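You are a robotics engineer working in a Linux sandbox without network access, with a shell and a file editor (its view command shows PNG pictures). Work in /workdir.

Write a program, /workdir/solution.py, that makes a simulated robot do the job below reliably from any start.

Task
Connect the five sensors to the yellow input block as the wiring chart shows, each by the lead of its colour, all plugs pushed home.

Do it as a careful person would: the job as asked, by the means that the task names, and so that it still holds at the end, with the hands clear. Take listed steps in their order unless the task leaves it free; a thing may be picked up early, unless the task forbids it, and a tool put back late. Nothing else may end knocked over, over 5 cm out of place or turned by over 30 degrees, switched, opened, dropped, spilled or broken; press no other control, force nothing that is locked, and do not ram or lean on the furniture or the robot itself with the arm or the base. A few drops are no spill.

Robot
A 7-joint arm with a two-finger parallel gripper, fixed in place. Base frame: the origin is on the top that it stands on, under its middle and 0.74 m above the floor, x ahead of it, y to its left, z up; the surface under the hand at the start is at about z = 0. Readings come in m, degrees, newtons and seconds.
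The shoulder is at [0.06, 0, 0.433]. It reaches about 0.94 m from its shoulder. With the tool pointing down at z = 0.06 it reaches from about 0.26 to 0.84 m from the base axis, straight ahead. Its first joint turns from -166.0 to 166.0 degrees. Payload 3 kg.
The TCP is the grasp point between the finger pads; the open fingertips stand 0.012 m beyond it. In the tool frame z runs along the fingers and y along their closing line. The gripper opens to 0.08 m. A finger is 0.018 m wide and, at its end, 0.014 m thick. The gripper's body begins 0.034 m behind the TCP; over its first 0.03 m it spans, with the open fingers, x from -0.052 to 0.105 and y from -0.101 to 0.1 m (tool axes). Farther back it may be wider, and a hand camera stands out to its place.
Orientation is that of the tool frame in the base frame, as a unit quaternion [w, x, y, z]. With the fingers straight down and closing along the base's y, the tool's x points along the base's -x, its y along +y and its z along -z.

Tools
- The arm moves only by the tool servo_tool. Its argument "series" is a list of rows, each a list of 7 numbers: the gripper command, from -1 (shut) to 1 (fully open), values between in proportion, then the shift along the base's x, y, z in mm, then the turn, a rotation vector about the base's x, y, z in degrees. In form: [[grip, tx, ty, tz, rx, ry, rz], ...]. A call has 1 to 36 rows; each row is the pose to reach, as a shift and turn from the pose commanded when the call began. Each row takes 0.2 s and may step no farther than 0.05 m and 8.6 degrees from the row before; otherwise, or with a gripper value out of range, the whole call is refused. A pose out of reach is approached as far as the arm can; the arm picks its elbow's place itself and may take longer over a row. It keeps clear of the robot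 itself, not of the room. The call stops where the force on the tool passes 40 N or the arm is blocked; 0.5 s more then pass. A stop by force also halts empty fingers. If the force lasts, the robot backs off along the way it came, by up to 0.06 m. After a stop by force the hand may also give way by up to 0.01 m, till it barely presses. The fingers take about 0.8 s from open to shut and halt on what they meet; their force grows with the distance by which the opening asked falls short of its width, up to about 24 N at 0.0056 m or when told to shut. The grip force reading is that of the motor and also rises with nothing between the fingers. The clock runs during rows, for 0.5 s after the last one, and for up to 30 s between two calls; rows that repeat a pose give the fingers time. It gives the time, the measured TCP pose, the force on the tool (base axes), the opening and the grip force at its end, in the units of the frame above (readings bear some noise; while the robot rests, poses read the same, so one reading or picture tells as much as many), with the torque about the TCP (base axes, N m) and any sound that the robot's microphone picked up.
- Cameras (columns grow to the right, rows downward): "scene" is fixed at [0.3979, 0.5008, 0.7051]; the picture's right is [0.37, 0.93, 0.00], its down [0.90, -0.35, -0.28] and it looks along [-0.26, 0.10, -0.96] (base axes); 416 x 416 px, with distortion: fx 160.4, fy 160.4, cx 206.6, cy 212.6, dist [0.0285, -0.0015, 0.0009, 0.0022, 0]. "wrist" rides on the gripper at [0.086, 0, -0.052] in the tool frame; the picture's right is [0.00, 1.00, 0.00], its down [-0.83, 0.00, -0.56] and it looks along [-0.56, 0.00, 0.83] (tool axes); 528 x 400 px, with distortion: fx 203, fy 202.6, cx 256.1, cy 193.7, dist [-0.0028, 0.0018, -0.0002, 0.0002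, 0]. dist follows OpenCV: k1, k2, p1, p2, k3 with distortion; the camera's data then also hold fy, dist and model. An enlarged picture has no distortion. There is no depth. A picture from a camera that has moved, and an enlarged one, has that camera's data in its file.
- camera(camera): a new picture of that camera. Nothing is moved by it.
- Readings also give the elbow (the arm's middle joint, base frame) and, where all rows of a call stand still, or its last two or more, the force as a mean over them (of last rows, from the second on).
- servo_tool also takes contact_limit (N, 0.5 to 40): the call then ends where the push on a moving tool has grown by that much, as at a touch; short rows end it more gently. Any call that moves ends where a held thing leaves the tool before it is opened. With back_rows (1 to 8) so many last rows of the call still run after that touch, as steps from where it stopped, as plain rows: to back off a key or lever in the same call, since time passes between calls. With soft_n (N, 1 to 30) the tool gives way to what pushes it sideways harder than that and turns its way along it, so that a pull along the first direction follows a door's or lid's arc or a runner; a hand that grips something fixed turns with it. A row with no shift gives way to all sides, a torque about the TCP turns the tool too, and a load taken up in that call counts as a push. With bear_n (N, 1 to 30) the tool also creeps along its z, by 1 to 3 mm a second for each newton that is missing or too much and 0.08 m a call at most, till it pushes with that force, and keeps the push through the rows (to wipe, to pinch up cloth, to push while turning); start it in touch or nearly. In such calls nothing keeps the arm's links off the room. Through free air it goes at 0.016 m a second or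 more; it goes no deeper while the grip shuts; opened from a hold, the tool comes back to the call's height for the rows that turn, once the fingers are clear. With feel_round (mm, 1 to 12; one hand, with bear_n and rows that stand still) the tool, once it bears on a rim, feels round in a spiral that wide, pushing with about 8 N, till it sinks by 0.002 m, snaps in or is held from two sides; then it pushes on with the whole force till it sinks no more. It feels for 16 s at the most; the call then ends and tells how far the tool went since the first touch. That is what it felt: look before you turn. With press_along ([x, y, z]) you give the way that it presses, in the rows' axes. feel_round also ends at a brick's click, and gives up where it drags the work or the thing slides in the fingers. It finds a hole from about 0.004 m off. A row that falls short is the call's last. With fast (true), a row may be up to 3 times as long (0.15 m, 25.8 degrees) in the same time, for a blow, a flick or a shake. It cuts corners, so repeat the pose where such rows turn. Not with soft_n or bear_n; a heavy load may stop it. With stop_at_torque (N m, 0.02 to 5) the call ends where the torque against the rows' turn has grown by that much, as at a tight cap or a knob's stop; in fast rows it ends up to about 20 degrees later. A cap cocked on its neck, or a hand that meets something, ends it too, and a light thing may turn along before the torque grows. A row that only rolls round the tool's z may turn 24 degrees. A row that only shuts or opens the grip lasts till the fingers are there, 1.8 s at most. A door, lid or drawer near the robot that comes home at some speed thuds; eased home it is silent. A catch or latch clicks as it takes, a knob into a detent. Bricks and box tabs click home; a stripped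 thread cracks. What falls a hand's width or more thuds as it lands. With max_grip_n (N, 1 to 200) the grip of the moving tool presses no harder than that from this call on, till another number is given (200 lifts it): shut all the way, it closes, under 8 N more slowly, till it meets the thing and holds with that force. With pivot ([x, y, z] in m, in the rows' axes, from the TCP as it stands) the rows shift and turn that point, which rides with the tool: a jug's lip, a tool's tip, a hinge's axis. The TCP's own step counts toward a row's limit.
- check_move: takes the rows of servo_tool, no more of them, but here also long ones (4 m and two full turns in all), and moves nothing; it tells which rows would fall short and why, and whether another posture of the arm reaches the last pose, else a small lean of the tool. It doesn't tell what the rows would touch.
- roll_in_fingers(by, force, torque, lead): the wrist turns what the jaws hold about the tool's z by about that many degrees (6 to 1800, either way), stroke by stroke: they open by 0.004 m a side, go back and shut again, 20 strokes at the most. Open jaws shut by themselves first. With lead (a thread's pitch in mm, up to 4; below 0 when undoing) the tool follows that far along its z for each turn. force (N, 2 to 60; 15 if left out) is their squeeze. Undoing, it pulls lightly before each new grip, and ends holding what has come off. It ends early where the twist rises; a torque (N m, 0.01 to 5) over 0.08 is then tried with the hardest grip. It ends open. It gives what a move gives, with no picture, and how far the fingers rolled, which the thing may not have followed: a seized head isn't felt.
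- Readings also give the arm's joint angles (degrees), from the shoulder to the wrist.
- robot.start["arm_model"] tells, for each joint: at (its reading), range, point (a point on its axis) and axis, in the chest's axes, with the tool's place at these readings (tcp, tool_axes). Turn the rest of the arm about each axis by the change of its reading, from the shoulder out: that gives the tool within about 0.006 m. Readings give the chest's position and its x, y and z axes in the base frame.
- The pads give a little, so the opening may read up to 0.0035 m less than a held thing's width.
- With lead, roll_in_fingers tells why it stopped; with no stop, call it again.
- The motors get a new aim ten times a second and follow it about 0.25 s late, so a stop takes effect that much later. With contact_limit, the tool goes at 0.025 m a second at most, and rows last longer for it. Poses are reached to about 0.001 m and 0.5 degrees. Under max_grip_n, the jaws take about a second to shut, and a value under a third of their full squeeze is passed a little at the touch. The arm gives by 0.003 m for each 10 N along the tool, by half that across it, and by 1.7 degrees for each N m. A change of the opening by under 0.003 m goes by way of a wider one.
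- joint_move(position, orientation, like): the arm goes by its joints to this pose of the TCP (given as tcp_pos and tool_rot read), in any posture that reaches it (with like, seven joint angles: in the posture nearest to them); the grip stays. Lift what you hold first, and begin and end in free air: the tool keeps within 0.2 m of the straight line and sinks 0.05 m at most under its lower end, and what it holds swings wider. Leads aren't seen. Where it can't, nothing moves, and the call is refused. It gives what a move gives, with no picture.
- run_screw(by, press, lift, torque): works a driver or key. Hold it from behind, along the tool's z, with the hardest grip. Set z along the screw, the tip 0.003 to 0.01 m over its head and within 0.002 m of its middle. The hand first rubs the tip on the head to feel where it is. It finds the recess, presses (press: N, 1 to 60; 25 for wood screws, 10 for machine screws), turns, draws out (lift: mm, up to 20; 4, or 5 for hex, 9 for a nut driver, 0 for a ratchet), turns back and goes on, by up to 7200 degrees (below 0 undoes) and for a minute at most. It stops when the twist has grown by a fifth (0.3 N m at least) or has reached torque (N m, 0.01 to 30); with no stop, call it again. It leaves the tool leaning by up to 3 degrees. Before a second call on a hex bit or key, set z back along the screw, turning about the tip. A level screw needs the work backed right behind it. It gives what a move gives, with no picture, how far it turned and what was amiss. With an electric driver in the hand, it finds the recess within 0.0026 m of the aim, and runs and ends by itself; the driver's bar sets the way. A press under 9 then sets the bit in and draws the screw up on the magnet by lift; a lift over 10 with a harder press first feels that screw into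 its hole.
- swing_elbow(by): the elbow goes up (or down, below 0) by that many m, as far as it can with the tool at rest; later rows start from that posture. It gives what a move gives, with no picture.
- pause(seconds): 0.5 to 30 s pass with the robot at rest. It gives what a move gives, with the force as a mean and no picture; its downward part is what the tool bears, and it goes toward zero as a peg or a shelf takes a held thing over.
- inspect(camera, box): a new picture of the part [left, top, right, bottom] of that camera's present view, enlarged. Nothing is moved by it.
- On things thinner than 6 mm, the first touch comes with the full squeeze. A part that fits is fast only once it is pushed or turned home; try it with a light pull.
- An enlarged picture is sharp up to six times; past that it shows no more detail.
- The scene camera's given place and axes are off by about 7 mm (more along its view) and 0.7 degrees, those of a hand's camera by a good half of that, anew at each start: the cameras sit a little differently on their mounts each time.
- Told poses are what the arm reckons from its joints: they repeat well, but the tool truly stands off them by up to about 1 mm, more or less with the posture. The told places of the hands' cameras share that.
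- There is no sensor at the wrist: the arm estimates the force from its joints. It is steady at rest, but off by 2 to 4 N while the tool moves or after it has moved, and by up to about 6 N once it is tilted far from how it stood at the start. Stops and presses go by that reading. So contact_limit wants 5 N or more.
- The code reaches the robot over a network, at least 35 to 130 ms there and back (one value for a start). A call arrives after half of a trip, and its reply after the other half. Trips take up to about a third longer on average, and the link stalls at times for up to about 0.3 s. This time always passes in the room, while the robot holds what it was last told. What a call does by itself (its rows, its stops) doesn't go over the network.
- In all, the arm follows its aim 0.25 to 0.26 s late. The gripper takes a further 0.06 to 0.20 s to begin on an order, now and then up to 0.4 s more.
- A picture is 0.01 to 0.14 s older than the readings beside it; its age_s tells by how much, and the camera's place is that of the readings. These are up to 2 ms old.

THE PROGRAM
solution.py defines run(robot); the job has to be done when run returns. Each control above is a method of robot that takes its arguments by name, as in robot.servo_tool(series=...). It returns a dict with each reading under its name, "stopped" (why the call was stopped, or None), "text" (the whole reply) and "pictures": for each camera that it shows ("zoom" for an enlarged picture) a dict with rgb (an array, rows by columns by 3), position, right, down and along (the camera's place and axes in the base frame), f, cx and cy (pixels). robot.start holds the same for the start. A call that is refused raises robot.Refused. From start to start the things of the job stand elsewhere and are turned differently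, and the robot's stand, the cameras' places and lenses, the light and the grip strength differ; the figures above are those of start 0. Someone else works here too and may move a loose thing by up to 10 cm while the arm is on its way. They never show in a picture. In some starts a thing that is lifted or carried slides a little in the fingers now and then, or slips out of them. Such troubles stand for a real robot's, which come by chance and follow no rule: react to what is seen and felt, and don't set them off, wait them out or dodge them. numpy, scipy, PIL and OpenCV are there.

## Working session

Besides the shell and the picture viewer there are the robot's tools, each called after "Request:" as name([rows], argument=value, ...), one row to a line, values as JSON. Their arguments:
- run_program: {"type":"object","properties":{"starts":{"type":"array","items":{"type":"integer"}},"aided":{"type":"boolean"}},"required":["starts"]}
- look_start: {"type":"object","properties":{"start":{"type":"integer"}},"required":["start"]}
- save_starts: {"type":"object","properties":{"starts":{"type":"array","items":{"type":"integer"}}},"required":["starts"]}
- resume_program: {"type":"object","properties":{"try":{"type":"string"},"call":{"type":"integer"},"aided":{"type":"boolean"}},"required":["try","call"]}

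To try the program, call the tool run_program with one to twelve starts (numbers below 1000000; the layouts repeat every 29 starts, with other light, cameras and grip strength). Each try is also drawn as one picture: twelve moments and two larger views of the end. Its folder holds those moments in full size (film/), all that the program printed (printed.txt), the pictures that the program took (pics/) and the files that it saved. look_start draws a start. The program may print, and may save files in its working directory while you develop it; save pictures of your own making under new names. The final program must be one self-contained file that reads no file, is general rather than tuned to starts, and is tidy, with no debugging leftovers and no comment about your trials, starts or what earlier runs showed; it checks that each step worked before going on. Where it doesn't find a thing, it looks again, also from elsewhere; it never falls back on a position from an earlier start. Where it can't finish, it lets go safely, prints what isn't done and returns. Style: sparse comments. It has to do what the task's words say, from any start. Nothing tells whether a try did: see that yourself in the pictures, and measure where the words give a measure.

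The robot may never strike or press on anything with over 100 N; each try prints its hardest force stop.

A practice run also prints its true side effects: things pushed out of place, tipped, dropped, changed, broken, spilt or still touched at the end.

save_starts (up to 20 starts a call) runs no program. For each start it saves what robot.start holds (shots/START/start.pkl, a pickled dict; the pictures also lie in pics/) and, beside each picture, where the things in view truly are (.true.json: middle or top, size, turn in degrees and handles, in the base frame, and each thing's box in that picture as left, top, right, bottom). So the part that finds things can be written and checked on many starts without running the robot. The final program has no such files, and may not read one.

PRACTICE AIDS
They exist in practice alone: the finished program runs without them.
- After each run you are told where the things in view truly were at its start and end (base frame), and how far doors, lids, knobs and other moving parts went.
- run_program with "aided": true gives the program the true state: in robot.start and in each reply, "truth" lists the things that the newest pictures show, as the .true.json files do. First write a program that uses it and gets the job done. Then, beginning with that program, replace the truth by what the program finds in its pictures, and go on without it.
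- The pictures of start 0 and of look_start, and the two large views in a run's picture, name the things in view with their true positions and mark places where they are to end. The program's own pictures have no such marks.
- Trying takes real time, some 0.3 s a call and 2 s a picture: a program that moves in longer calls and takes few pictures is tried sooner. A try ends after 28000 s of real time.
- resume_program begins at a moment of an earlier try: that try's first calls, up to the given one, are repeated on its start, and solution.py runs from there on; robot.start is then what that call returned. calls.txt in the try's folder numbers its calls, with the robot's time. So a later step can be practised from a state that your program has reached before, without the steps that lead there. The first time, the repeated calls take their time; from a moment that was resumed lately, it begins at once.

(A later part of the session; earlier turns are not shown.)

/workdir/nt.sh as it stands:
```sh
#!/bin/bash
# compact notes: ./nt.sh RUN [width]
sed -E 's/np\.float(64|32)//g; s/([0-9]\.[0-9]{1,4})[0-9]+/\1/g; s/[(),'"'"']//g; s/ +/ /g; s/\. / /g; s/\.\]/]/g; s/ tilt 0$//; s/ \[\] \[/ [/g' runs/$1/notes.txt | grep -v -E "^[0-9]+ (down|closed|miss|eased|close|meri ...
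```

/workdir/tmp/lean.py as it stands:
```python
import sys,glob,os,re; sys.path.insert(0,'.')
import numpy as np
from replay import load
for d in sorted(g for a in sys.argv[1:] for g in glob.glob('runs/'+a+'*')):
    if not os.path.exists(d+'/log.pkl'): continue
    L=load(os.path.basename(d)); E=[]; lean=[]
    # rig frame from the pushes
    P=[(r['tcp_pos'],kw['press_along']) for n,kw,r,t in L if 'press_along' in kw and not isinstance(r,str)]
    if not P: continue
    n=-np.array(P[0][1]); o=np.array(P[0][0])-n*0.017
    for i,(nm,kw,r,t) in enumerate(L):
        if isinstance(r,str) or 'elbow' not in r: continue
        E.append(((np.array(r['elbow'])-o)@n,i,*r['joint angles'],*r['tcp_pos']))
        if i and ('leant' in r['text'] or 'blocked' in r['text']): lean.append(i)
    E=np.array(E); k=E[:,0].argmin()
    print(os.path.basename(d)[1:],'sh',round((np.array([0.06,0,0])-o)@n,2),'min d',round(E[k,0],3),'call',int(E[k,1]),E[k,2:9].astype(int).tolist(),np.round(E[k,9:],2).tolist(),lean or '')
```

Request:
run_program(starts=[85,70,78,83,61,64,69,57,63,66,73,77])

```text
start 85: the program ran to its end; ended at 466 s after 372 calls; force stops 0; side effects: none; picture: runs/030_start85/film.png
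truly, at the start (base frame, m): red lead middle [0.503, 0.013, 0.002]; red plug middle [0.519, 0.129, 0.006], turned -18.0 degrees; red plug middle [0.558, 0.112, 0.006], turned -13.0 degrees; yellow lead middle [0.177, 0.038, 0.002]; yellow plug middle [0.202, 0.151, 0.006], turned -23.0 degrees; yellow plug middle [0.241, 0.134, 0.006], turned -23.0 degrees; blue lead middle [0.659, 0.023, 0.002]; blue plug middle [0.606, 0.125, 0.006], turned 17.0 degrees; blue plug middle [0.646, 0.138, 0.006], turned 17.0 degrees; white lead middle [0.481, -0.02, 0.005]; white plug middle [0.436, 0.09, 0.006], turned 16.0 degrees; white plug middle [0.478, 0.092, 0.007], turned 17.0 degrees; orange lead middle [0.351, 0.012, 0.002]; orange plug middle [0.318, 0.123, 0.006], turned 6.0 degrees; orange plug middle [0.36, 0.128, 0.006], turned 6.0 degrees; wiring chart middle [0.461, 0.334, 0.145], turned 0.0 degrees
truly, at the end (base frame, m): red lead middle [0.392, 0.108, 0.025]; red plug middle [0.245, 0.186, 0.045], turned 0.0 degrees; red plug middle [0.54, 0.186, 0.045], turned 0.0 degrees; yellow lead middle [0.432, 0.106, 0.024]; yellow plug middle [0.29, 0.186, 0.045], turned 0.0 degrees; yellow plug middle [0.575, 0.186, 0.045], turned 0.0 degrees; blue lead middle [0.49, 0.118, 0.024]; blue plug middle [0.335, 0.186, 0.045], turned 1.0 degrees; blue plug middle [0.645, 0.186, 0.045], turned 0.0 degrees; white lead middle [0.444, 0.079, 0.023]; white plug middle [0.38, 0.186, 0.045], turned 180.0 degrees; white plug middle [0.505, 0.186, 0.045], turned -1.0 degrees; orange lead middle [0.517, 0.084, 0.02]; orange plug middle [0.425, 0.185, 0.044], turned 0.0 degrees; orange plug middle [0.61, 0.186, 0.045], turned 0.0 degrees; wiring chart middle [0.461, 0.334, 0.145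], turned 0.0 degrees
All five leads are connected and all ten plugs are home.
setbacks [0.5, 0.0, 1.5, 0.0, 0.5]

start 70: the program ran to its end; ended at 516 s after 416 calls; force stops 0; side effects: none; picture: runs/030_start70/film.png
truly, at the start (base frame, m): red lead middle [0.546, 0.012, 0.002]; red plug middle [0.519, 0.124, 0.006], turned 3.0 degrees; red plug middle [0.561, 0.127, 0.006], turned 3.0 degrees; yellow lead middle [0.204, -0.008, 0.002]; blue lead middle [0.606, 0.02, 0.002]; blue plug middle [0.599, 0.136, 0.006], turned -7.0 degrees; blue plug middle [0.64, 0.131, 0.006], turned -7.0 degrees; white lead middle [0.496, -0.021, 0.004]; white plug middle [0.439, 0.084, 0.006], turned 20.0 degrees; white plug middle [0.489, 0.093, 0.006], turned 15.0 degrees; orange lead middle [0.409, 0.011, 0.002]; orange plug middle [0.353, 0.112, 0.006], turned 13.0 degrees; orange plug middle [0.398, 0.126, 0.006], turned 19.0 degrees; wiring chart middle [0.45, 0.332, 0.145], turned 0.0 degrees
truly, at the end (base frame, m): red lead middle [0.392, 0.117, 0.026]; red plug middle [0.54, 0.186, 0.045], turned 0.0 degrees; red plug middle [0.245, 0.186, 0.045], turned 0.0 degrees; yellow lead middle [0.433, 0.108, 0.021]; yellow plug middle [0.29, 0.186, 0.045], turned 0.0 degrees; yellow plug middle [0.575, 0.186, 0.045], turned 0.0 degrees; blue lead middle [0.49, 0.116, 0.027]; blue plug middle [0.335, 0.186, 0.045], turned 0.0 degrees; blue plug middle [0.645, 0.186, 0.045], turned 0.0 degrees; white lead middle [0.442, 0.078, 0.021]; white plug middle [0.38, 0.186, 0.045], turned 0.0 degrees; white plug middle [0.505, 0.186, 0.045], turned 0.0 degrees; orange lead middle [0.516, 0.083, 0.025]; orange plug middle [0.425, 0.186, 0.045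], turned 0.0 degrees; orange plug middle [0.61, 0.186, 0.045], turned 0.0 degrees; wiring chart middle [0.45, 0.332, 0.145], turned 0.0 degrees
All five leads are connected and all ten plugs are home.
setbacks [0.5, 0.5, 0.0, 2.5, 0.5]

start 78: the program ran to its end; ended at 367 s after 315 calls; force stops 0; side effects: orange lead a on the floor; orange lead b on the floor; picture: runs/030_start78/film.png
truly, at the start (base frame, m): red lead middle [0.461, 0.363, 0.002]; red plug middle [0.367, 0.431, 0.006], turned 43.0 degrees; red plug middle [0.398, 0.46, 0.006], turned 43.0 degrees; yellow lead middle [0.29, 0.161, 0.002]; yellow plug middle [0.186, 0.211, 0.006], turned 54.0 degrees; yellow plug middle [0.211, 0.245, 0.006], turned 54.0 degrees; blue lead middle [0.54, 0.468, 0.002]; blue plug middle [0.429, 0.501, 0.006], turned 63.0 degrees; blue plug middle [0.448, 0.538, 0.006], turned 63.0 degrees; white lead middle [0.359, 0.257, 0.005]; white plug middle [0.305, 0.362, 0.006], turned 19.0 degrees; white plug middle [0.345, 0.371, 0.006], turned 18.0 degrees; orange lead middle [0.338, 0.251, 0.003]; orange plug middle [0.231, 0.296, 0.006], turned 57.0 degrees; orange plug middle [0.255, 0.331, 0.006], turned 58.0 degrees; wiring chart middle [0.155, 0.553, 0.145], turned 45.0 degrees
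truly, at the end (base frame, m): red lead middle [0.271, 0.355, 0.024]; red plug middle [0.113, 0.305, 0.045], turned 46.0 degrees; red plug middle [0.321, 0.513, 0.045], turned 45.0 degrees; yellow lead middle [0.301, 0.382, 0.023]; yellow plug middle [0.145, 0.336, 0.045], turned 45.0 degrees; yellow plug middle [0.346, 0.538, 0.045], turned 45.0 degrees; blue lead middle [0.334, 0.43, 0.024]; blue plug middle [0.177, 0.368, 0.045], turned 45.0 degrees; blue plug middle [0.396, 0.587, 0.045], turned 45.0 degrees; white lead middle [0.328, 0.366, 0.022]; white plug middle [0.208, 0.4, 0.045], turned 45.0 degrees; white plug middle [0.297, 0.488, 0.045], turned 45.0 degrees; orange lead middle [0.435, 0.25, -0.736]; wiring chart middle [0.155, 0.553, 0.145], turned 45.0 degrees
Not done: the orange lead is not home in sensor 5 from the left.
Not done: the orange lead is not home in input 4 from the left.
setbacks [0.5, 0.0, 0.0, 0.0, 1.0]

start 83: the program ran to its end; ended at 465 s after 368 calls; force stops 0; side effects: none; picture: runs/030_start83/film.png
truly, at the start (base frame, m): red lead middle [0.533, -0.08, 0.002]; red plug middle [0.561, 0.033, 0.006], turned -25.0 degrees; red plug middle [0.6, 0.015, 0.006], turned -25.0 degrees; yellow lead middle [0.295, -0.117, 0.002]; yellow plug middle [0.315, -0.003, 0.006], turned -21.0 degrees; yellow plug middle [0.354, -0.018, 0.006], turned -21.0 degrees; blue lead middle [0.647, -0.055, 0.002]; blue plug middle [0.691, 0.052, 0.006], turned -33.0 degrees; blue plug middle [0.726, 0.029, 0.006], turned -33.0 degrees; white lead middle [0.456, -0.116, 0.003]; white plug middle [0.483, -0.004, 0.006], turned -19.0 degrees; white plug middle [0.514, -0.016, 0.006], turned -22.0 degrees; orange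 lead middle [0.411, -0.09, 0.004]; orange plug middle [0.397, 0.022, 0.006], turned 1.0 degrees; orange plug middle [0.431, 0.024, 0.006], turned -1.0 degrees; wiring chart middle [0.485, 0.232, 0.145], turned 1.0 degrees
truly, at the end (base frame, m): red lead middle [0.445, 0.007, 0.021]; red plug middle [0.297, 0.085, 0.045], turned 5.0 degrees; red plug middle [0.59, 0.086, 0.045], turned 0.0 degrees; yellow lead middle [0.482, 0.007, 0.023]; yellow plug middle [0.34, 0.086, 0.045], turned 0.0 degrees; yellow plug middle [0.625, 0.086, 0.045], turned 0.0 degrees; blue lead middle [0.54, 0.016, 0.028]; blue plug middle [0.385, 0.086, 0.045], turned 1.0 degrees; blue plug middle [0.695, 0.086, 0.045], turned 0.0 degrees; white lead middle [0.49, -0.023, 0.025]; white plug middle [0.43, 0.086, 0.045], turned 0.0 degrees; white plug middle [0.555, 0.086, 0.045], turned 0.0 degrees; orange lead middle [0.575, -0.013, 0.025]; orange plug middle [0.66, 0.086, 0.045], turned -180.0 degrees; orange plug middle [0.475, 0.086, 0.044], turned 1.0 degrees; wiring chart middle [0.485, 0.232, 0.145], turned 1.0 degrees
All five leads are connected and all ten plugs are home.
setbacks [0.0, 0.5, 0.0, 0.5, 0.5]

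start 61: the program ran to its end; ended at 502 s after 375 calls; force stops 0; side effects: none; picture: runs/030_start61/film.png
truly, at the start (base frame, m): red lead middle [0.534, -0.006, 0.002]; red plug middle [0.508, 0.112, 0.006], turned 10.0 degrees; red plug middle [0.547, 0.102, 0.006], turned 3.0 degrees; yellow lead middle [0.3, 0.026, 0.002]; yellow plug middle [0.263, 0.136, 0.006], turned 8.0 degrees; yellow plug middle [0.305, 0.141, 0.006], turned 8.0 degrees; blue lead middle [0.613, 0.022, 0.002]; blue plug middle [0.6, 0.135, 0.006], turned -4.0 degrees; blue plug middle [0.642, 0.135, 0.006], turned -6.0 degrees; white lead middle [0.452, -0.013, 0.002]; white plug middle [0.423, 0.1, 0.006], turned 4.0 degrees; white plug middle [0.465, 0.102, 0.006], turned 4.0 degrees; orange lead middle [0.368, 0.023, 0.002]; orange plug middle [0.345, 0.136, 0.006], turned 1.0 degrees; orange plug middle [0.387, 0.137, 0.006], turned 1.0 degrees
truly, at the end (base frame, m): red lead middle [0.392, 0.109, 0.025]; red plug middle [0.245, 0.186, 0.045], turned 1.0 degrees; red plug middle [0.54, 0.186, 0.045], turned 0.0 degrees; yellow lead middle [0.433, 0.107, 0.022]; yellow plug middle [0.29, 0.186, 0.045], turned 1.0 degrees; yellow plug middle [0.575, 0.186, 0.045], turned 0.0 degrees; blue lead middle [0.49, 0.117, 0.024]; blue plug middle [0.335, 0.186, 0.045], turned 1.0 degrees; blue plug middle [0.645, 0.186, 0.045], turned -1.0 degrees; white lead middle [0.441, 0.077, 0.022]; white plug middle [0.38, 0.186, 0.045], turned 1.0 degrees; white plug middle [0.505, 0.186, 0.045], turned 0.0 degrees; orange lead middle [0.517, 0.084, 0.022]; orange plug middle [0.425, 0.186, 0.045], turned 0.0 degrees; orange plug middle [0.61, 0.186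, 0.045], turned 0.0 degrees; wiring chart middle [0.45, 0.332, 0.145], turned 0.0 degrees
All five leads are connected and all ten plugs are home.
setbacks [0.5, 1.5, 0.0, 0.0, 0.5]

start 64: the program ran to its end; ended at 497 s after 377 calls; force stops 0; side effects: none; picture: runs/030_start64/film.png
truly, at the start (base frame, m): red lead middle [0.624, -0.041, 0.002]; red plug middle [0.568, 0.061, 0.006], turned 18.0 degrees; red plug middle [0.608, 0.074, 0.006], turned 18.0 degrees; yellow lead middle [0.337, -0.121, 0.002]; yellow plug middle [0.33, -0.005, 0.006], turned -7.0 degrees; yellow plug middle [0.395, -0.016, 0.006], turned -19.0 degrees; blue lead middle [0.727, -0.067, 0.002]; blue plug middle [0.673, 0.035, 0.006], turned 18.0 degrees; blue plug middle [0.713, 0.048, 0.006], turned 18.0 degrees; white lead middle [0.44, -0.069, 0.003]; white plug middle [0.47, 0.036, 0.006], turned -29.0 degrees; white plug middle [0.509, 0.029, 0.006], turned -28.0 degrees; orange lead middle [0.387, -0.029, 0.004]; orange plug middle [0.375, 0.087, 0.006], turned -4.0 degrees; orange plug middle [0.416, 0.082, 0.006], turned -6.0 degrees; wiring chart middle [0.5, 0.282, 0.145], turned 0.0 degrees
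truly, at the end (base frame, m): red lead middle [0.442, 0.06, 0.022]; red plug middle [0.295, 0.136, 0.045], turned 0.0 degrees; red plug middle [0.59, 0.136, 0.045], turned 0.0 degrees; yellow lead middle [0.482, 0.057, 0.023]; yellow plug middle [0.34, 0.136, 0.045], turned 0.0 degrees; yellow plug middle [0.625, 0.136, 0.045], turned 0.0 degrees; blue lead middle [0.54, 0.066, 0.027]; blue plug middle [0.385, 0.136, 0.045], turned 0.0 degrees; blue plug middle [0.695, 0.136, 0.045], turned 0.0 degrees; white lead middle [0.489, 0.027, 0.023]; white plug middle [0.43, 0.136, 0.045], turned 0.0 degrees; white plug middle [0.555, 0.136, 0.045], turned 0.0 degrees; orange lead middle [0.565, 0.033, 0.023]; orange plug middle [0.475, 0.136, 0.045], turned 0.0 degrees; orange plug middle [0.66, 0.136, 0.045], turned 0.0 degrees; wiring chart middle [0.5, 0.282, 0.145], turned 0.0 degrees
All five leads are connected and all ten plugs are home.
setbacks [0.0, 0.5, 0.0, 0.0, 3.0]

start 69: the program ran to its end; ended at 426 s after 331 calls; force stops 0; side effects: none; picture: runs/030_start69/film.png
truly, at the start (base frame, m): red lead middle [0.464, 0.367, 0.002]; red plug middle [0.374, 0.44, 0.006], turned 41.0 degrees; red plug middle [0.405, 0.467, 0.006], turned 41.0 degrees; yellow lead middle [0.342, 0.153, 0.002]; yellow plug middle [0.239, 0.206, 0.006], turned 52.0 degrees; yellow plug middle [0.264, 0.239, 0.006], turned 52.0 degrees; blue lead middle [0.523, 0.491, 0.002]; blue plug middle [0.418, 0.538, 0.006], turned 56.0 degrees; blue plug middle [0.441, 0.573, 0.006], turned 56.0 degrees; white lead middle [0.389, 0.308, 0.002]; white plug middle [0.299, 0.379, 0.006], turned 44.0 degrees; white plug middle [0.327, 0.406, 0.006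], turned 41.0 degrees; orange lead middle [0.358, 0.279, 0.005]; orange plug middle [0.249, 0.311, 0.006], turned 64.0 degrees; orange plug middle [0.26, 0.342, 0.006], turned 63.0 degrees; wiring chart middle [0.155, 0.553, 0.145], turned 45.0 degrees
truly, at the end (base frame, m): red lead middle [0.271, 0.355, 0.024]; red plug middle [0.113, 0.304, 0.045], turned 45.0 degrees; red plug middle [0.321, 0.513, 0.045], turned 45.0 degrees; yellow lead middle [0.3, 0.38, 0.022]; yellow plug middle [0.145, 0.336, 0.045], turned 45.0 degrees; yellow plug middle [0.346, 0.537, 0.045], turned 43.0 degrees; blue lead middle [0.334, 0.428, 0.025]; blue plug middle [0.176, 0.368, 0.045], turned 45.0 degrees; blue plug middle [0.395, 0.587, 0.045], turned 43.0 degrees; white lead middle [0.327, 0.366, 0.022]; white plug middle [0.208, 0.4, 0.045], turned 45.0 degrees; white plug middle [0.297, 0.488, 0.045], turned 45.0 degrees; orange lead middle [0.377, 0.424, 0.022]; orange plug middle [0.24, 0.432, 0.045], turned 45.0 degrees; orange plug middle [0.371, 0.563, 0.045], turned 45.0 degrees; wiring chart middle [0.155, 0.553, 0.145], turned 45.0 degrees
All five leads are connected and all ten plugs are home.
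setbacks [0.0, 0.5, 0.0, 0.0, 0.5]

start 57: the program ran to its end; ended at 475 s after 378 calls; force stops 0; side effects: none; picture: runs/030_start57/film.png
truly, at the start (base frame, m): red lead middle [0.569, -0.01, 0.002]; red plug middle [0.573, 0.105, 0.006], turned -13.0 degrees; red plug middle [0.614, 0.096, 0.006], turned -13.0 degrees; yellow lead middle [0.343, -0.046, 0.002]; yellow plug middle [0.326, 0.069, 0.006], turned -2.0 degrees; yellow plug middle [0.368, 0.067, 0.006], turned -2.0 degrees; blue lead middle [0.715, 0.005, 0.002]; blue plug middle [0.672, 0.112, 0.006], turned 12.0 degrees; blue plug middle [0.713, 0.121, 0.006], turned 12.0 degrees; white lead middle [0.445, -0.025, 0.004]; white plug middle [0.497, 0.08, 0.006], turned -28.0 degrees; white plug middle [0.513, 0.062, 0.006], turned -27.0 degrees; orange lead middle [0.432, 0.035, 0.002]; orange plug middle [0.405, 0.148, 0.006], turned 5.0 degrees; orange plug middle [0.447, 0.149, 0.006], turned 0.0 degrees; wiring chart middle [0.5, 0.332, 0.145], turned 0.0 degrees
truly, at the end (base frame, m): red lead middle [0.443, 0.109, 0.024]; red plug middle [0.295, 0.186, 0.045], turned 0.0 degrees; red plug middle [0.59, 0.186, 0.045], turned 0.0 degrees; yellow lead middle [0.482, 0.107, 0.022]; yellow plug middle [0.34, 0.186, 0.045], turned 0.0 degrees; yellow plug middle [0.625, 0.186, 0.045], turned 0.0 degrees; blue lead middle [0.54, 0.118, 0.024]; blue plug middle [0.385, 0.186, 0.045], turned 1.0 degrees; blue plug middle [0.695, 0.186, 0.045], turned 0.0 degrees; white lead middle [0.491, 0.078, 0.021]; white plug middle [0.43, 0.186, 0.045], turned 0.0 degrees; white plug middle [0.555, 0.186, 0.045], turned 0.0 degrees; orange lead middle [0.572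, 0.086, 0.025]; orange plug middle [0.66, 0.186, 0.045], turned -180.0 degrees; orange plug middle [0.475, 0.186, 0.045], turned 0.0 degrees; wiring chart middle [0.5, 0.332, 0.145], turned 0.0 degrees
All five leads are connected and all ten plugs are home.
setbacks [0.5, 0.5, 0.0, 0.0, 3.0]

start 63: the program ran to its end; ended at 489 s after 391 calls; force stops 0; side effects: none; picture: runs/030_start63/film.png
truly, at the start (base frame, m): red lead middle [0.562, -0.023, 0.002]; red plug middle [0.53, 0.088, 0.006], turned 7.0 degrees; red plug middle [0.572, 0.093, 0.006], turned 2.0 degrees; yellow lead middle [0.246, -0.081, 0.002]; yellow plug middle [0.31, 0.015, 0.006], turned -23.0 degrees; blue lead middle [0.64, 0.023, 0.002]; blue plug middle [0.664, 0.137, 0.006], turned -24.0 degrees; blue plug middle [0.702, 0.12, 0.006], turned -24.0 degrees; white lead middle [0.448, 0.012, 0.002]; white plug middle [0.443, 0.128, 0.006], turned -8.0 degrees; white plug middle [0.485, 0.122, 0.006], turned -8.0 degrees; orange lead middle [0.393, -0.054, 0.002]; orange plug middle [0.354, 0.055, 0.006], turned 9.0 degrees; orange plug middle [0.395, 0.061, 0.006], turned 9.0 degrees; wiring chart middle [0.45, 0.332, 0.145], turned 0.0 degrees
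truly, at the end (base frame, m): red lead middle [0.392, 0.11, 0.024]; red plug middle [0.245, 0.186, 0.045], turned 0.0 degrees; red plug middle [0.54, 0.186, 0.045], turned 0.0 degrees; yellow lead middle [0.432, 0.107, 0.022]; yellow plug middle [0.29, 0.186, 0.044], turned 1.0 degrees; yellow plug middle [0.575, 0.186, 0.045], turned 0.0 degrees; blue lead middle [0.49, 0.115, 0.032]; blue plug middle [0.335, 0.186, 0.044], turned 1.0 degrees; blue plug middle [0.645, 0.186, 0.045], turned 0.0 degrees; white lead middle [0.441, 0.077, 0.022]; white plug middle [0.38, 0.186, 0.045], turned 0.0 degrees; white plug middle [0.505, 0.186, 0.045], turned 0.0 degrees; orange lead middle [0.516, 0.084, 0.02]; orange plug middle [0.425, 0.186, 0.045], turned 0.0 degrees; orange plug middle [0.61, 0.186, 0.045], turned 0.0 degrees; wiring chart middle [0.45, 0.332, 0.145], turned 0.0 degrees
All five leads are connected and all ten plugs are home.
setbacks [0.0, 0.0, 1.0, 2.5, 0.5]

start 66: the program ran to its end; ended at 544 s after 443 calls; force stops 0; side effects: none; picture: runs/030_start66/film.png
truly, at the start (base frame, m): red lead middle [0.557, -0.005, 0.002]; red plug middle [0.521, 0.106, 0.006], turned 7.0 degrees; red plug middle [0.563, 0.111, 0.006], turned 7.0 degrees; yellow lead middle [0.257, -0.064, 0.002]; blue lead middle [0.638, 0.016, 0.002]; blue plug middle [0.643, 0.132, 0.006], turned -13.0 degrees; blue plug middle [0.684, 0.122, 0.006], turned -13.0 degrees; white lead middle [0.458, 0.012, 0.002]; white plug middle [0.442, 0.127, 0.006], turned -3.0 degrees; white plug middle [0.484, 0.125, 0.006], turned -3.0 degrees; orange lead middle [0.398, -0.042, 0.002]; orange plug middle [0.354, 0.066, 0.006], turned 12.0 degrees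; orange plug middle [0.395, 0.074, 0.006], turned 12.0 degrees
truly, at the end (base frame, m): red lead middle [0.392, 0.113, 0.027]; red plug middle [0.54, 0.186, 0.045], turned 0.0 degrees; red plug middle [0.245, 0.186, 0.045], turned 0.0 degrees; yellow lead middle [0.436, 0.106, 0.026]; yellow plug middle [0.29, 0.186, 0.045], turned 1.0 degrees; yellow plug middle [0.575, 0.186, 0.045], turned 0.0 degrees; blue lead middle [0.49, 0.118, 0.024]; blue plug middle [0.335, 0.186, 0.045], turned 0.0 degrees; blue plug middle [0.645, 0.186, 0.045], turned -1.0 degrees; white lead middle [0.441, 0.077, 0.023]; white plug middle [0.38, 0.186, 0.045], turned 0.0 degrees; white plug middle [0.505, 0.186, 0.045], turned 0.0 degrees; orange lead middle [0.516, 0.085, 0.02]; orange plug middle [0.425, 0.186, 0.045], turned 0.0 degrees; orange plug middle [0.61, 0.186, 0.045], turned 0.0 degrees; wiring chart middle [0.45, 0.332, 0.145], turned 0.0 degrees
All five leads are connected and all ten plugs are home.
setbacks [0.5, 0.0, 3.0, 0.0, 0.5]

start 73: the program ran to its end; ended at 26 s after 23 calls; force stops 0; side effects: none; picture: runs/030_start73/film.png
truly, at the start (base frame, m): red lead middle [0.528, -0.011, 0.002]; red plug middle [0.503, 0.102, 0.006], turned 2.0 degrees; red plug middle [0.545, 0.104, 0.006], turned 2.0 degrees; yellow lead middle [0.294, -0.026, 0.002]; yellow plug middle [0.289, 0.09, 0.006], turned 13.0 degrees; blue lead middle [0.759, 0.005, 0.002]; blue plug middle [0.687, 0.095, 0.006], turned 29.0 degrees; blue plug middle [0.723, 0.115, 0.006], turned 29.0 degrees; white lead middle [0.468, -0.072, 0.002]; white plug middle [0.426, 0.037, 0.006], turned 10.0 degrees; white plug middle [0.468, 0.044, 0.006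], turned 10.0 degrees; orange lead middle [0.397, -0.053, 0.002]; orange plug middle [0.34, 0.047, 0.006], turned 19.0 degrees; orange plug middle [0.379, 0.061, 0.006], turned 19.0 degrees
truly, at the end (base frame, m): red lead middle [0.528, -0.011, 0.002]; red plug middle [0.503, 0.102, 0.006], turned 2.0 degrees; red plug middle [0.545, 0.104, 0.006], turned 2.0 degrees; yellow lead middle [0.294, -0.026, 0.002]; yellow plug middle [0.248, 0.08, 0.006], turned 13.0 degrees; yellow plug middle [0.289, 0.09, 0.006], turned 13.0 degrees; blue lead middle [0.759, 0.005, 0.002]; blue plug middle [0.687, 0.095, 0.006], turned 29.0 degrees; blue plug middle [0.723, 0.115, 0.006], turned 29.0 degrees; white lead middle [0.468, -0.072, 0.002]; white plug middle [0.426, 0.037, 0.006], turned 10.0 degrees; white plug middle [0.468, 0.044, 0.006], turned 10.0 degrees; orange lead middle [0.397, -0.053, 0.002]; orange plug middle [0.34, 0.047, 0.006], turned 19.0 degrees; orange plug middle [0.379, 0.061, 0.006], turned 19.0 degrees; wiring chart middle [0.45, 0.282, 0.145], turned 0.0 degrees
Not done: no lead is connected, as the sockets were not found.

start 77: the program ran to its end; ended at 447 s after 359 calls; force stops 0; side effects: none; picture: runs/030_start77/film.png
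truly, at the start (base frame, m): red lead middle [0.53, -0.025, 0.005]; red plug middle [0.492, 0.078, 0.007], turned -155.0 degrees; red plug middle [0.525, 0.09, 0.006], turned 180.0 degrees; yellow lead middle [0.348, -0.011, 0.004]; yellow plug middle [0.263, 0.068, 0.006], turned 31.0 degrees; yellow plug middle [0.298, 0.093, 0.006], turned 39.0 degrees; blue lead middle [0.614, 0.011, 0.002]; blue plug middle [0.619, 0.126, 0.006], turned -13.0 degrees; blue plug middle [0.66, 0.117, 0.006], turned -13.0 degrees; white lead middle [0.456, 0.013, 0.002]; white plug middle [0.428, 0.126, 0.006], turned 3.0 degrees; white plug middle [0.47, 0.128, 0.006], turned 3.0 degrees; orange lead middle [0.347, -0.03, 0.005]; orange plug middle [0.355, 0.085, 0.007], turned -15.0 degrees; orange plug middle [0.397, 0.074, 0.006], turned -13.0 degrees
truly, at the end (base frame, m): red lead middle [0.39, 0.114, 0.032]; red plug middle [0.245, 0.185, 0.045], turned 180.0 degrees; red plug middle [0.54, 0.186, 0.045], turned 180.0 degrees; yellow lead middle [0.432, 0.106, 0.024]; yellow plug middle [0.29, 0.186, 0.045], turned 0.0 degrees; yellow plug middle [0.575, 0.186, 0.045], turned 0.0 degrees; blue lead middle [0.49, 0.118, 0.024]; blue plug middle [0.335, 0.186, 0.045], turned 0.0 degrees; blue plug middle [0.645, 0.186, 0.045], turned 0.0 degrees; white lead middle [0.441, 0.077, 0.024]; white plug middle [0.38, 0.186, 0.045], turned 0.0 degrees; white plug middle [0.505, 0.186, 0.045], turned 0.0 degrees; orange lead middle [0.516, 0.085, 0.02]; orange plug middle [0.425, 0.186, 0.045], turned 0.0 degrees; orange plug middle [0.61, 0.186, 0.045], turned 0.0 degrees; wiring chart middle [0.45, 0.332, 0.145], turned 0.0 degrees
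All five leads are connected and all ten plugs are home.
setbacks [1.0, 0.0, 0.0, 0.0, 0.5]
```

```bash
cd /workdir && ./nt.sh 030_start78 190; cat runs/030_start73/notes.txt; cat src/b_rig.py; python3 tmp/lean.py 030
```

```text
24 look [r [49 104 -3 91 105 -1] o [-143 102 12 -101 95 14] y [-235 132 10 -194 125 10] b [142 98 18 182 85 18] w [-44 109 -26 -9 131 -27]]
25 pick blue [142 98] 18 turn 0 gap 0.004 tilt 0 roll 0
28 regrasp turn 0 gap 0.004 tilt 0 roll 0
31 hang [189 140] spot [154 185] socket 2 side 1
51 look [r [49 104 -2 91 105 -1] o [-143 102 12 -101 95 14] y [-236 131 10 -194 125 10] b [2] [153 198 -92] w [-44 109 -26 -10 131 -27]]
52 pick blue [153 198] -92 turn 0 gap 0.00 tilt 0 roll 0
55 regrasp turn 0 gap 0.00 tilt 0 roll 0
74 look [r [91 105 -1] o [-143 103 12 -101 95 14] y [-235 132 10 -194 125 10] w [-44 109 -26 -10 131 -27]]
87 pick yellow [-194 125] 10 turn 10 gap 0.00 tilt 0 roll 0
91 regrasp turn 10 gap 0.00 tilt 0 roll 0
94 hang [-232 155] spot [-194 180] socket 7 side -1
115 look [r [] o [-143 103 12 -101 95 14] y [7] [-163 205 93] w [-44 109 -26 -10 131 -27]]
116 pick yellow [-163 205] 93 turn 0 gap 0.00 tilt 0 roll 0
119 regrasp turn 0 gap 0.00 tilt 0 roll 0
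138 look [r [91 105 -1] o [-143 102 12 -101 95 14] w [-44 109 -26]]
139 drag red index 36 [ 57 300] 66 to [ 60 375] lift 0.0 merit 15.0
154 look [r [98 187 2 39 183 -3] o [-143 103 12 -101 95 14] w [-44 109 -26]]
155 pick red [ 39 183] -3 turn 0 gap 0.00 tilt 0 roll 0
158 regrasp turn 0 gap 0.00 tilt 0 roll 0
161 hang [ 99 212] spot [ 34 215] socket 0 side 1
182 look [r [0] [66 203 -97] o [-143 103 12 -101 95 13] w [-44 109 -27]]
183 pick red [ 66 203] -97 turn 0 gap 0.00 tilt 0 roll 0
186 regrasp turn 0 gap 0.00 tilt 0 roll 0
205 look [o [-101 95 12] w [-44 109 -26]]
206 drag white index 2 [-26 163] -27 to [-23 223] lift 0.0 merit 10.4
222 look [o [-101 95 12] w [-1 189 -33 -44 110 -26]]
223 pick white [ -1 189] -33 turn 0 gap 0.00 tilt 0 roll 0
226 regrasp turn 0 gap 0.00 tilt 0 roll 0
229 hang [-55 220] spot [-209 175] socket 5 side -1
251 look [o [] w [5] [-235 138 70]]
253 drag white index 12 [-155 164] 73 to [-112 178] lift 0.1 merit 14.3
270 look [o [] w [5] [-193 157 78]]
271 pick white [-193 157] 78 turn 0 gap 0.00 tilt 0 roll 0
274 flipped False
278 regrasp turn 0 gap 0.00 tilt 0 roll 0
298 look [o []]
305 look [o []]
312 look [o []]

class Frame:
    """Coordinates at the rig: u along its face to the right, d out from the face, z up."""

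    def __init__(self, origin, yaw):
        self.origin, self.yaw = np.array([origin[0], origin[1], 0.0]), yaw
        self.axes = np.array([heading(yaw - 90), -heading(yaw), UP])

    def point(self, u, d, z):
        return self.origin + np.stack(np.broadcast_arrays(u, d, z), -1) @ self.axes

    def local(self, points):
        return (np.asarray(points) - self.origin) @ self.axes.T

    def box(self, u, d, z):
        return np.array([self.point(*corner) for corner in itertools.product(u, d, z)])


def block_outline(view, frame):
    length, depth, height = BLOCK
    corners = view.project(frame.box((-length / 2, length / 2), (-depth / 2, depth / 2), (0.005, height)))
    return cv2.convexHull(corners.astype(np.float32))


def find_block(view):
    """The frame of the yellow block's face if the block is wholly in the picture, else None."""
    rgb = view.rgb.astype(np.float32) / 255
    mask = cv2.morphologyEx(has_hue(rgb, 'yellow').astype(np.uint8), cv2.MORPH_CLOSE, np.ones((3, 3)))
    mask = cv2.morphologyEx(ndimage.binary_fill_holes(mask).astype(np.uint8), cv2.MORPH_OPEN, np.ones((5, 5)))
    best, best_overlap = None, 0.8
    for contour in cv2.findContours(mask, cv2.RETR_EXTERNAL, cv2.CHAIN_APPROX_NONE)[0]:
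        if cv2.contourArea(contour) < 400 or (view.rays(contour[:, 0])[:, 2] > -0.2).any():
            continue
        hull = cv2.convexHull(contour.astype(np.float32))
        area = cv2.contourArea(hull)

        def misfit(x):
            outline = block_outline(view, Frame(x[:2] / 1000, x[2]))
            common = cv2.intersectConvexConvex(outline, hull)[0]
            return 1 - common / (area + cv2.contourArea(outline) - common)

        spread = view.on_plane(contour[:, 0], UP, UP * 0.05)[:, :2]
        long_side = np.linalg.svd(spread - spread.mean(0), full_matrices=False)[2][0]
        first = np.array([*spread.mean(0) * 1000, bearing(long_side) + 90])
        fit = minimize(misfit, first, method='Nelder-Mead',
                       options={'initial_simplex': np.vstack([first, first + 8 * np.eye(3)]), 'xatol': 0.1})
        if 1 - fit.fun > best_overlap:
            best, best_overlap = fit.x, 1 - fit.fun
    if best is None:
        return None
    # The sockets face the open bench; the chart stands behind.
    sides = [Frame(best[:2] / 1000 - heading(yaw)[:2] * BLOCK[1] / 2, yaw) for yaw in (best[2], best[2] + 180)]
    u, d = np.meshgrid(np.arange(-0.3, 0.05, 0.005), np.arange(0.03, 0.2, 0.005))
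    green = []
    for side in sides:
        colours, seen = view.sample(side.point(u, d, 0))
        green.append((is_green(colours) & seen).mean())
    return sides[int(np.argmax(green))] if max(green) > max(0.4, 1.5 * min(green)) else None


def ring_response(view, frame, u, z, cell):
    """How much each point of a grid on the face looks like the middle of a socket."""
    colours, seen = view.sample(frame.point(u, 0, z))
    radius = np.hypot(*np.mgrid[-0.005:0.00501:cell, -0.005:0.00501:cell])
    ring = np.exp(-0.5 * ((radius - 0.0032) / 0.0004) ** 2)
    disk = (radius < 0.0029).astype(float)
    response = 0
    for image, pattern in ((colours.min(-1), ring), (colours.max(-1), -disk)):
        pattern = ((pattern - pattern.mean()) / np.linalg.norm(pattern - pattern.mean())).astype(np.float32)
        image = np.log(image + 0.05)
        mean = cv2.blur(image, pattern.shape)
        spread = np.sqrt(np.maximum(cv2.blur(image * image, pattern.shape) - mean * mean, 0) + 0.05 ** 2)
        response = response + cv2.filter2D(image, -1, pattern) / (spread * len(pattern))
    return np.where(seen, response, 0)


def peak_offset(values):
    curve = values[0] - 2 * values[1] + values[2]
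    return float(np.clip((values[0] - values[2]) / (2 * curve), -0.5, 0.5)) if curve < 0 else 0.0


def find_sockets(view, frame, middle, pitch, slack):
    """Pixels of the five sockets in a row that is expected about this u, or None."""
    cell = 0.00025
    us = np.arange(middle - 2 * pitch - slack - 0.012, middle + 2 * pitch + slack + 0.012, cell)
    zs = np.arange(SOCKET_Z - 0.022, SOCKET_Z + 0.022, cell)
    response = ring_response(view, frame, *np.meshgrid(us, zs), cell)
    near = ndimage.maximum_filter(response, 9)
    steps = np.arange(-2, 3)
    rows, columns = np.meshgrid(np.arange(36, len(zs) - 36, 2),
                                np.flatnonzero(np.abs(us - middle) <= slack)[::2], indexing='ij')
    best = (0, None, None)
    for scale, slope in itertools.product(np.arange(0.94, 1.061, 0.012), np.arange(-0.06, 0.061, 0.012)):
        r = rows[..., None] + np.round(steps * pitch * slope / cell).astype(int)
        c = columns[..., None] + np.round(steps * pitch * scale / cell).astype(int)
        score = near[r, c].mean(-1) + near[r, c].min(-1)
        at = np.unravel_index(score.argmax(), score.shape)
        if score[at] > best[0]:
            best = (score[at], r[at], c[at])
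    if best[0] < 0.8:
        return None
    found = []
    for r, c in zip(*best[1:]):
        dr, dc = np.unravel_index(response[r - 5:r + 6, c - 5:c + 6].argmax(), (11, 11))
        r, c = r + dr - 5, c + dc - 5
        found.append(frame.point(us[c] + cell * peak_offset(response[r, c - 1:c + 2]), 0,
                                 zs[r] + cell * peak_offset(response[r - 1:r + 2, c])))
    return view.project(np.array(found))


def socket_row(x):
    """Five sockets from (x, y, z, yaw, pitch) of their row."""
    return x[:3] + np.arange(-2, 3)[:, None] * x[4] * heading(x[3] - 90)


def adjust(rows, sightings):
    """Fit both socket rows and the camera mount's error to all sightings."""
    prior = np.concatenate([np.ravel(rows), np.zeros(6)])
    trust = np.array([0.05, 0.05, 0.0004, 5, 0.00005] * 2 + [0.003] * 3 + [0.007] * 3)
    prior[[2, 7, 4, 9]] = SOCKET_Z, SOCKET_Z, SENSOR_PITCH, INPUT_PITCH

    def residuals(step):
        x = prior + step * trust
        misses = [step]
        for view, row, pixels in sightings:
            view.correct(x[10:])
            sockets = socket_row(x[5 * row:5 * row + 5])
            reach = np.linalg.norm(sockets - view.position, axis=1, keepdims=True)
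            misses.append(((view.project(sockets) - pixels) * reach / view.f).ravel() / 0.0003)
        return np.concatenate(misses)

    fit = least_squares(residuals, np.zeros(16), loss='soft_l1', f_scale=2.0)
    x = prior + fit.x * trust
    return x[:10].reshape(2, 5), x[10:], float(np.sqrt(np.mean(residuals(fit.x)[16:] ** 2)) * 0.0003)


@dataclass
class Rig:
    frame: Frame
    sockets: np.ndarray  # the five sensors' from the left, then the five inputs'
    fronts: list  # a square-on view of each row


def search_block(arm, eye):
    """Look round on the spot, then from nearer the base: the room is not known yet."""
    first = arm.angles[0]
    spot = np.array([*arm.aim[:2], max(arm.aim[2], 0.39)])
    arm.move(spot, opening=0.08, hold=1)
    nearer = np.array([*(spot[:2] * min(1, 0.36 / np.linalg.norm(spot[:2]))), 0.47])
    for position, turn in itertools.product((spot, nearer), (0, 45, 90, 135, -45, -90)):
        if turn or position is nearer:
            arm.move(position, (first + turn, 0, 0), hold=1)
        frame = find_block(eye.look())
        if frame is not None:
            return frame
    raise Stuck('the input block was not found')


def survey(arm, eye):
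    """Find the sockets and, by seeing them from several sides, the camera mount's error."""
    frame = search_block(arm, eye)
    rows = np.array([[*frame.point(u, 0, SOCKET_Z), frame.yaw, pitch]
                     for u, pitch in ((-0.24, SENSOR_PITCH), (0.0, INPUT_PITCH))])
    arm.follow([(frame.point(-0.05, 0.16, 0.38), (frame.yaw, 10, 0))])
    sightings, fronts = [], [None, None]
    # row, the camera's offset along it, distance and height, the hand's turn and tilt
    stations = [(1, -0.02, 0.24, 0.15, 0, 28), (0, 0.05, 0.26, 0.15, 0, 28), (0, 0.16, 0.20, 0.17, 40, 10),
                (0, 0.03, 0.14, 0.20, -15, 0), (1, -0.14, 0.17, 0.18, -45, 8), (1, 0.0, 0.13, 0.19, 0, 0),
                (1, 0.10, 0.19, 0.17, 35, 10)]
    spares = [(row, 0.0, d, z, 0, 20) for d, z in ((0.22, 0.16), (0.28, 0.19)) for row in (1, 0)]
    for number, (row, along, d, z, turn, tilt) in enumerate(stations + spares):
        counts = [sum(s[1] == k for s in sightings) for k in (0, 1)]
        if number >= len(stations) and counts[row] >= 3:
            continue
        own = Frame(rows[row, :2], rows[row, 3])
        slack = 0.010 if counts[row] else 0.035
        arm.move(*eye.tool_place(own.point(along, d, z), (own.yaw + turn, tilt, 0)), hold=1)
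        half = 2 * rows[row, 4] + slack + 0.01
        view = eye.look(own.box((-half, half), (0,), (0.02, 0.08)))
        pixels = find_sockets(view, own, 0.0, rows[row, 4], slack)
        if pixels is None:
            continue
        sightings.append((view, row, pixels))
        if fronts[row] is None:
            fronts[row] = view
        rows, eye.error, spread = adjust(rows, sightings)
        if fronts[0] is None:
            rows[0, :4] = *Frame(rows[1, :2], rows[1, 3]).point(-0.24, 0, SOCKET_Z), rows[1, 3]
    if min(sum(s[1] == k for s in sightings) for k in (0, 1)) < 2 or spread > 0.0015:
        raise Stuck('the sockets were not found')
    sockets = np.vstack([socket_row(row) for row in rows])
    return Rig(Frame(sockets[[4, 5]].mean(0), bearing(sockets[-1] - sockets[0]) + 90), sockets, fronts)


30_start57 sh 0.2 min d 0.055 call 185 [34, 33, 6, 163, 13, -16, -62] [0.3, 0.18, 0.05] 
30_start61 sh 0.2 min d 0.036 call 86 [54, 34, -35, 161, -60, -22, -15] [0.3, 0.13, 0.08] 
30_start63 sh 0.2 min d 0.041 call 56 [44, 32, -7, 163, -11, -15, -40] [0.29, 0.18, 0.06] 
30_start64 sh 0.15 min d -0.005 call 43 [44, 36, -19, 165, -30, -23, -33] [0.29, 0.13, 0.05] 
30_start66 sh 0.2 min d 0.046 call 331 [38, 33, 0, 163, 1, -16, -52] [0.29, 0.18, 0.05] 
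30_start69 sh 0.19 min d 0.061 call 14 [81, 38, -21, 113, 25, 32, -92] [0.37, 0.52, 0.14] 
30_start70 sh 0.2 min d 0.055 call 14 [46, 33, -26, 126, 32, 27, -95] [0.57, 0.16, 0.14] 
30_start77 sh 0.2 min d 0.047 call 184 [37, 33, 3, 163, 8, -16, -57] [0.29, 0.19, 0.05] 
30_start78 sh 0.19 min d 0.064 call 287 [76, 35, -1, 142, 24, 2, -83] [0.21, 0.4, 0.05] 
30_start83 sh 0.1 min d -0.011 call 86 [-27, -51, 13, 155, 25, 78, -104] [0.35, -0.01, 0.47] 
30_start85 sh 0.2 min d -0.012 call 14 [65, 42, -45, 123, 54, 36, -109] [0.58, 0.15, 0.14] 
```

```bash
cd /workdir && cat runs/030_start73/calls.txt | tr '\n' ';'; python3 - <<'EOF'
import cv2,glob,numpy as np
fs=sorted(glob.glob('runs/030_start73/pics/*zoom.png'))
ims=[]
for f in fs:
    im=cv2.resize(cv2.imread(f),(420,318)); cv2.putText(im,f[-12:-9],(5,20),0,0.7,(255,0,255),2); ims.append(im)
while len(ims)%4: ims.append(ims[0]*0)
cv2.imwrite('tmp/a.png',np.vstack([np.hstack(ims[i:i+4]) for i in range(0,len(ims),4)]))
EOF
```

```text
1 1.0 s servo_tool;2 1.1 s inspect;3 4.5 s servo_tool;4 6.5 s servo_tool;5 6.6 s inspect;6 8.4 s servo_tool;7 8.5 s inspect;8 10.8 s servo_tool;9 11.0 s inspect;10 13.6 s servo_tool;11 13.6 s inspect;12 15.6 s servo_tool;13 15.7 s inspect;14 18.0 s servo_tool;15 18.1 s inspect;16 20.0 s servo_tool;17 20.1 s inspect;18 21.9 s servo_tool;19 22.0 s inspect;20 23.9 s servo_tool;21 24.0 s inspect;22 25.4 s servo_tool;23 25.5 s inspect;
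```

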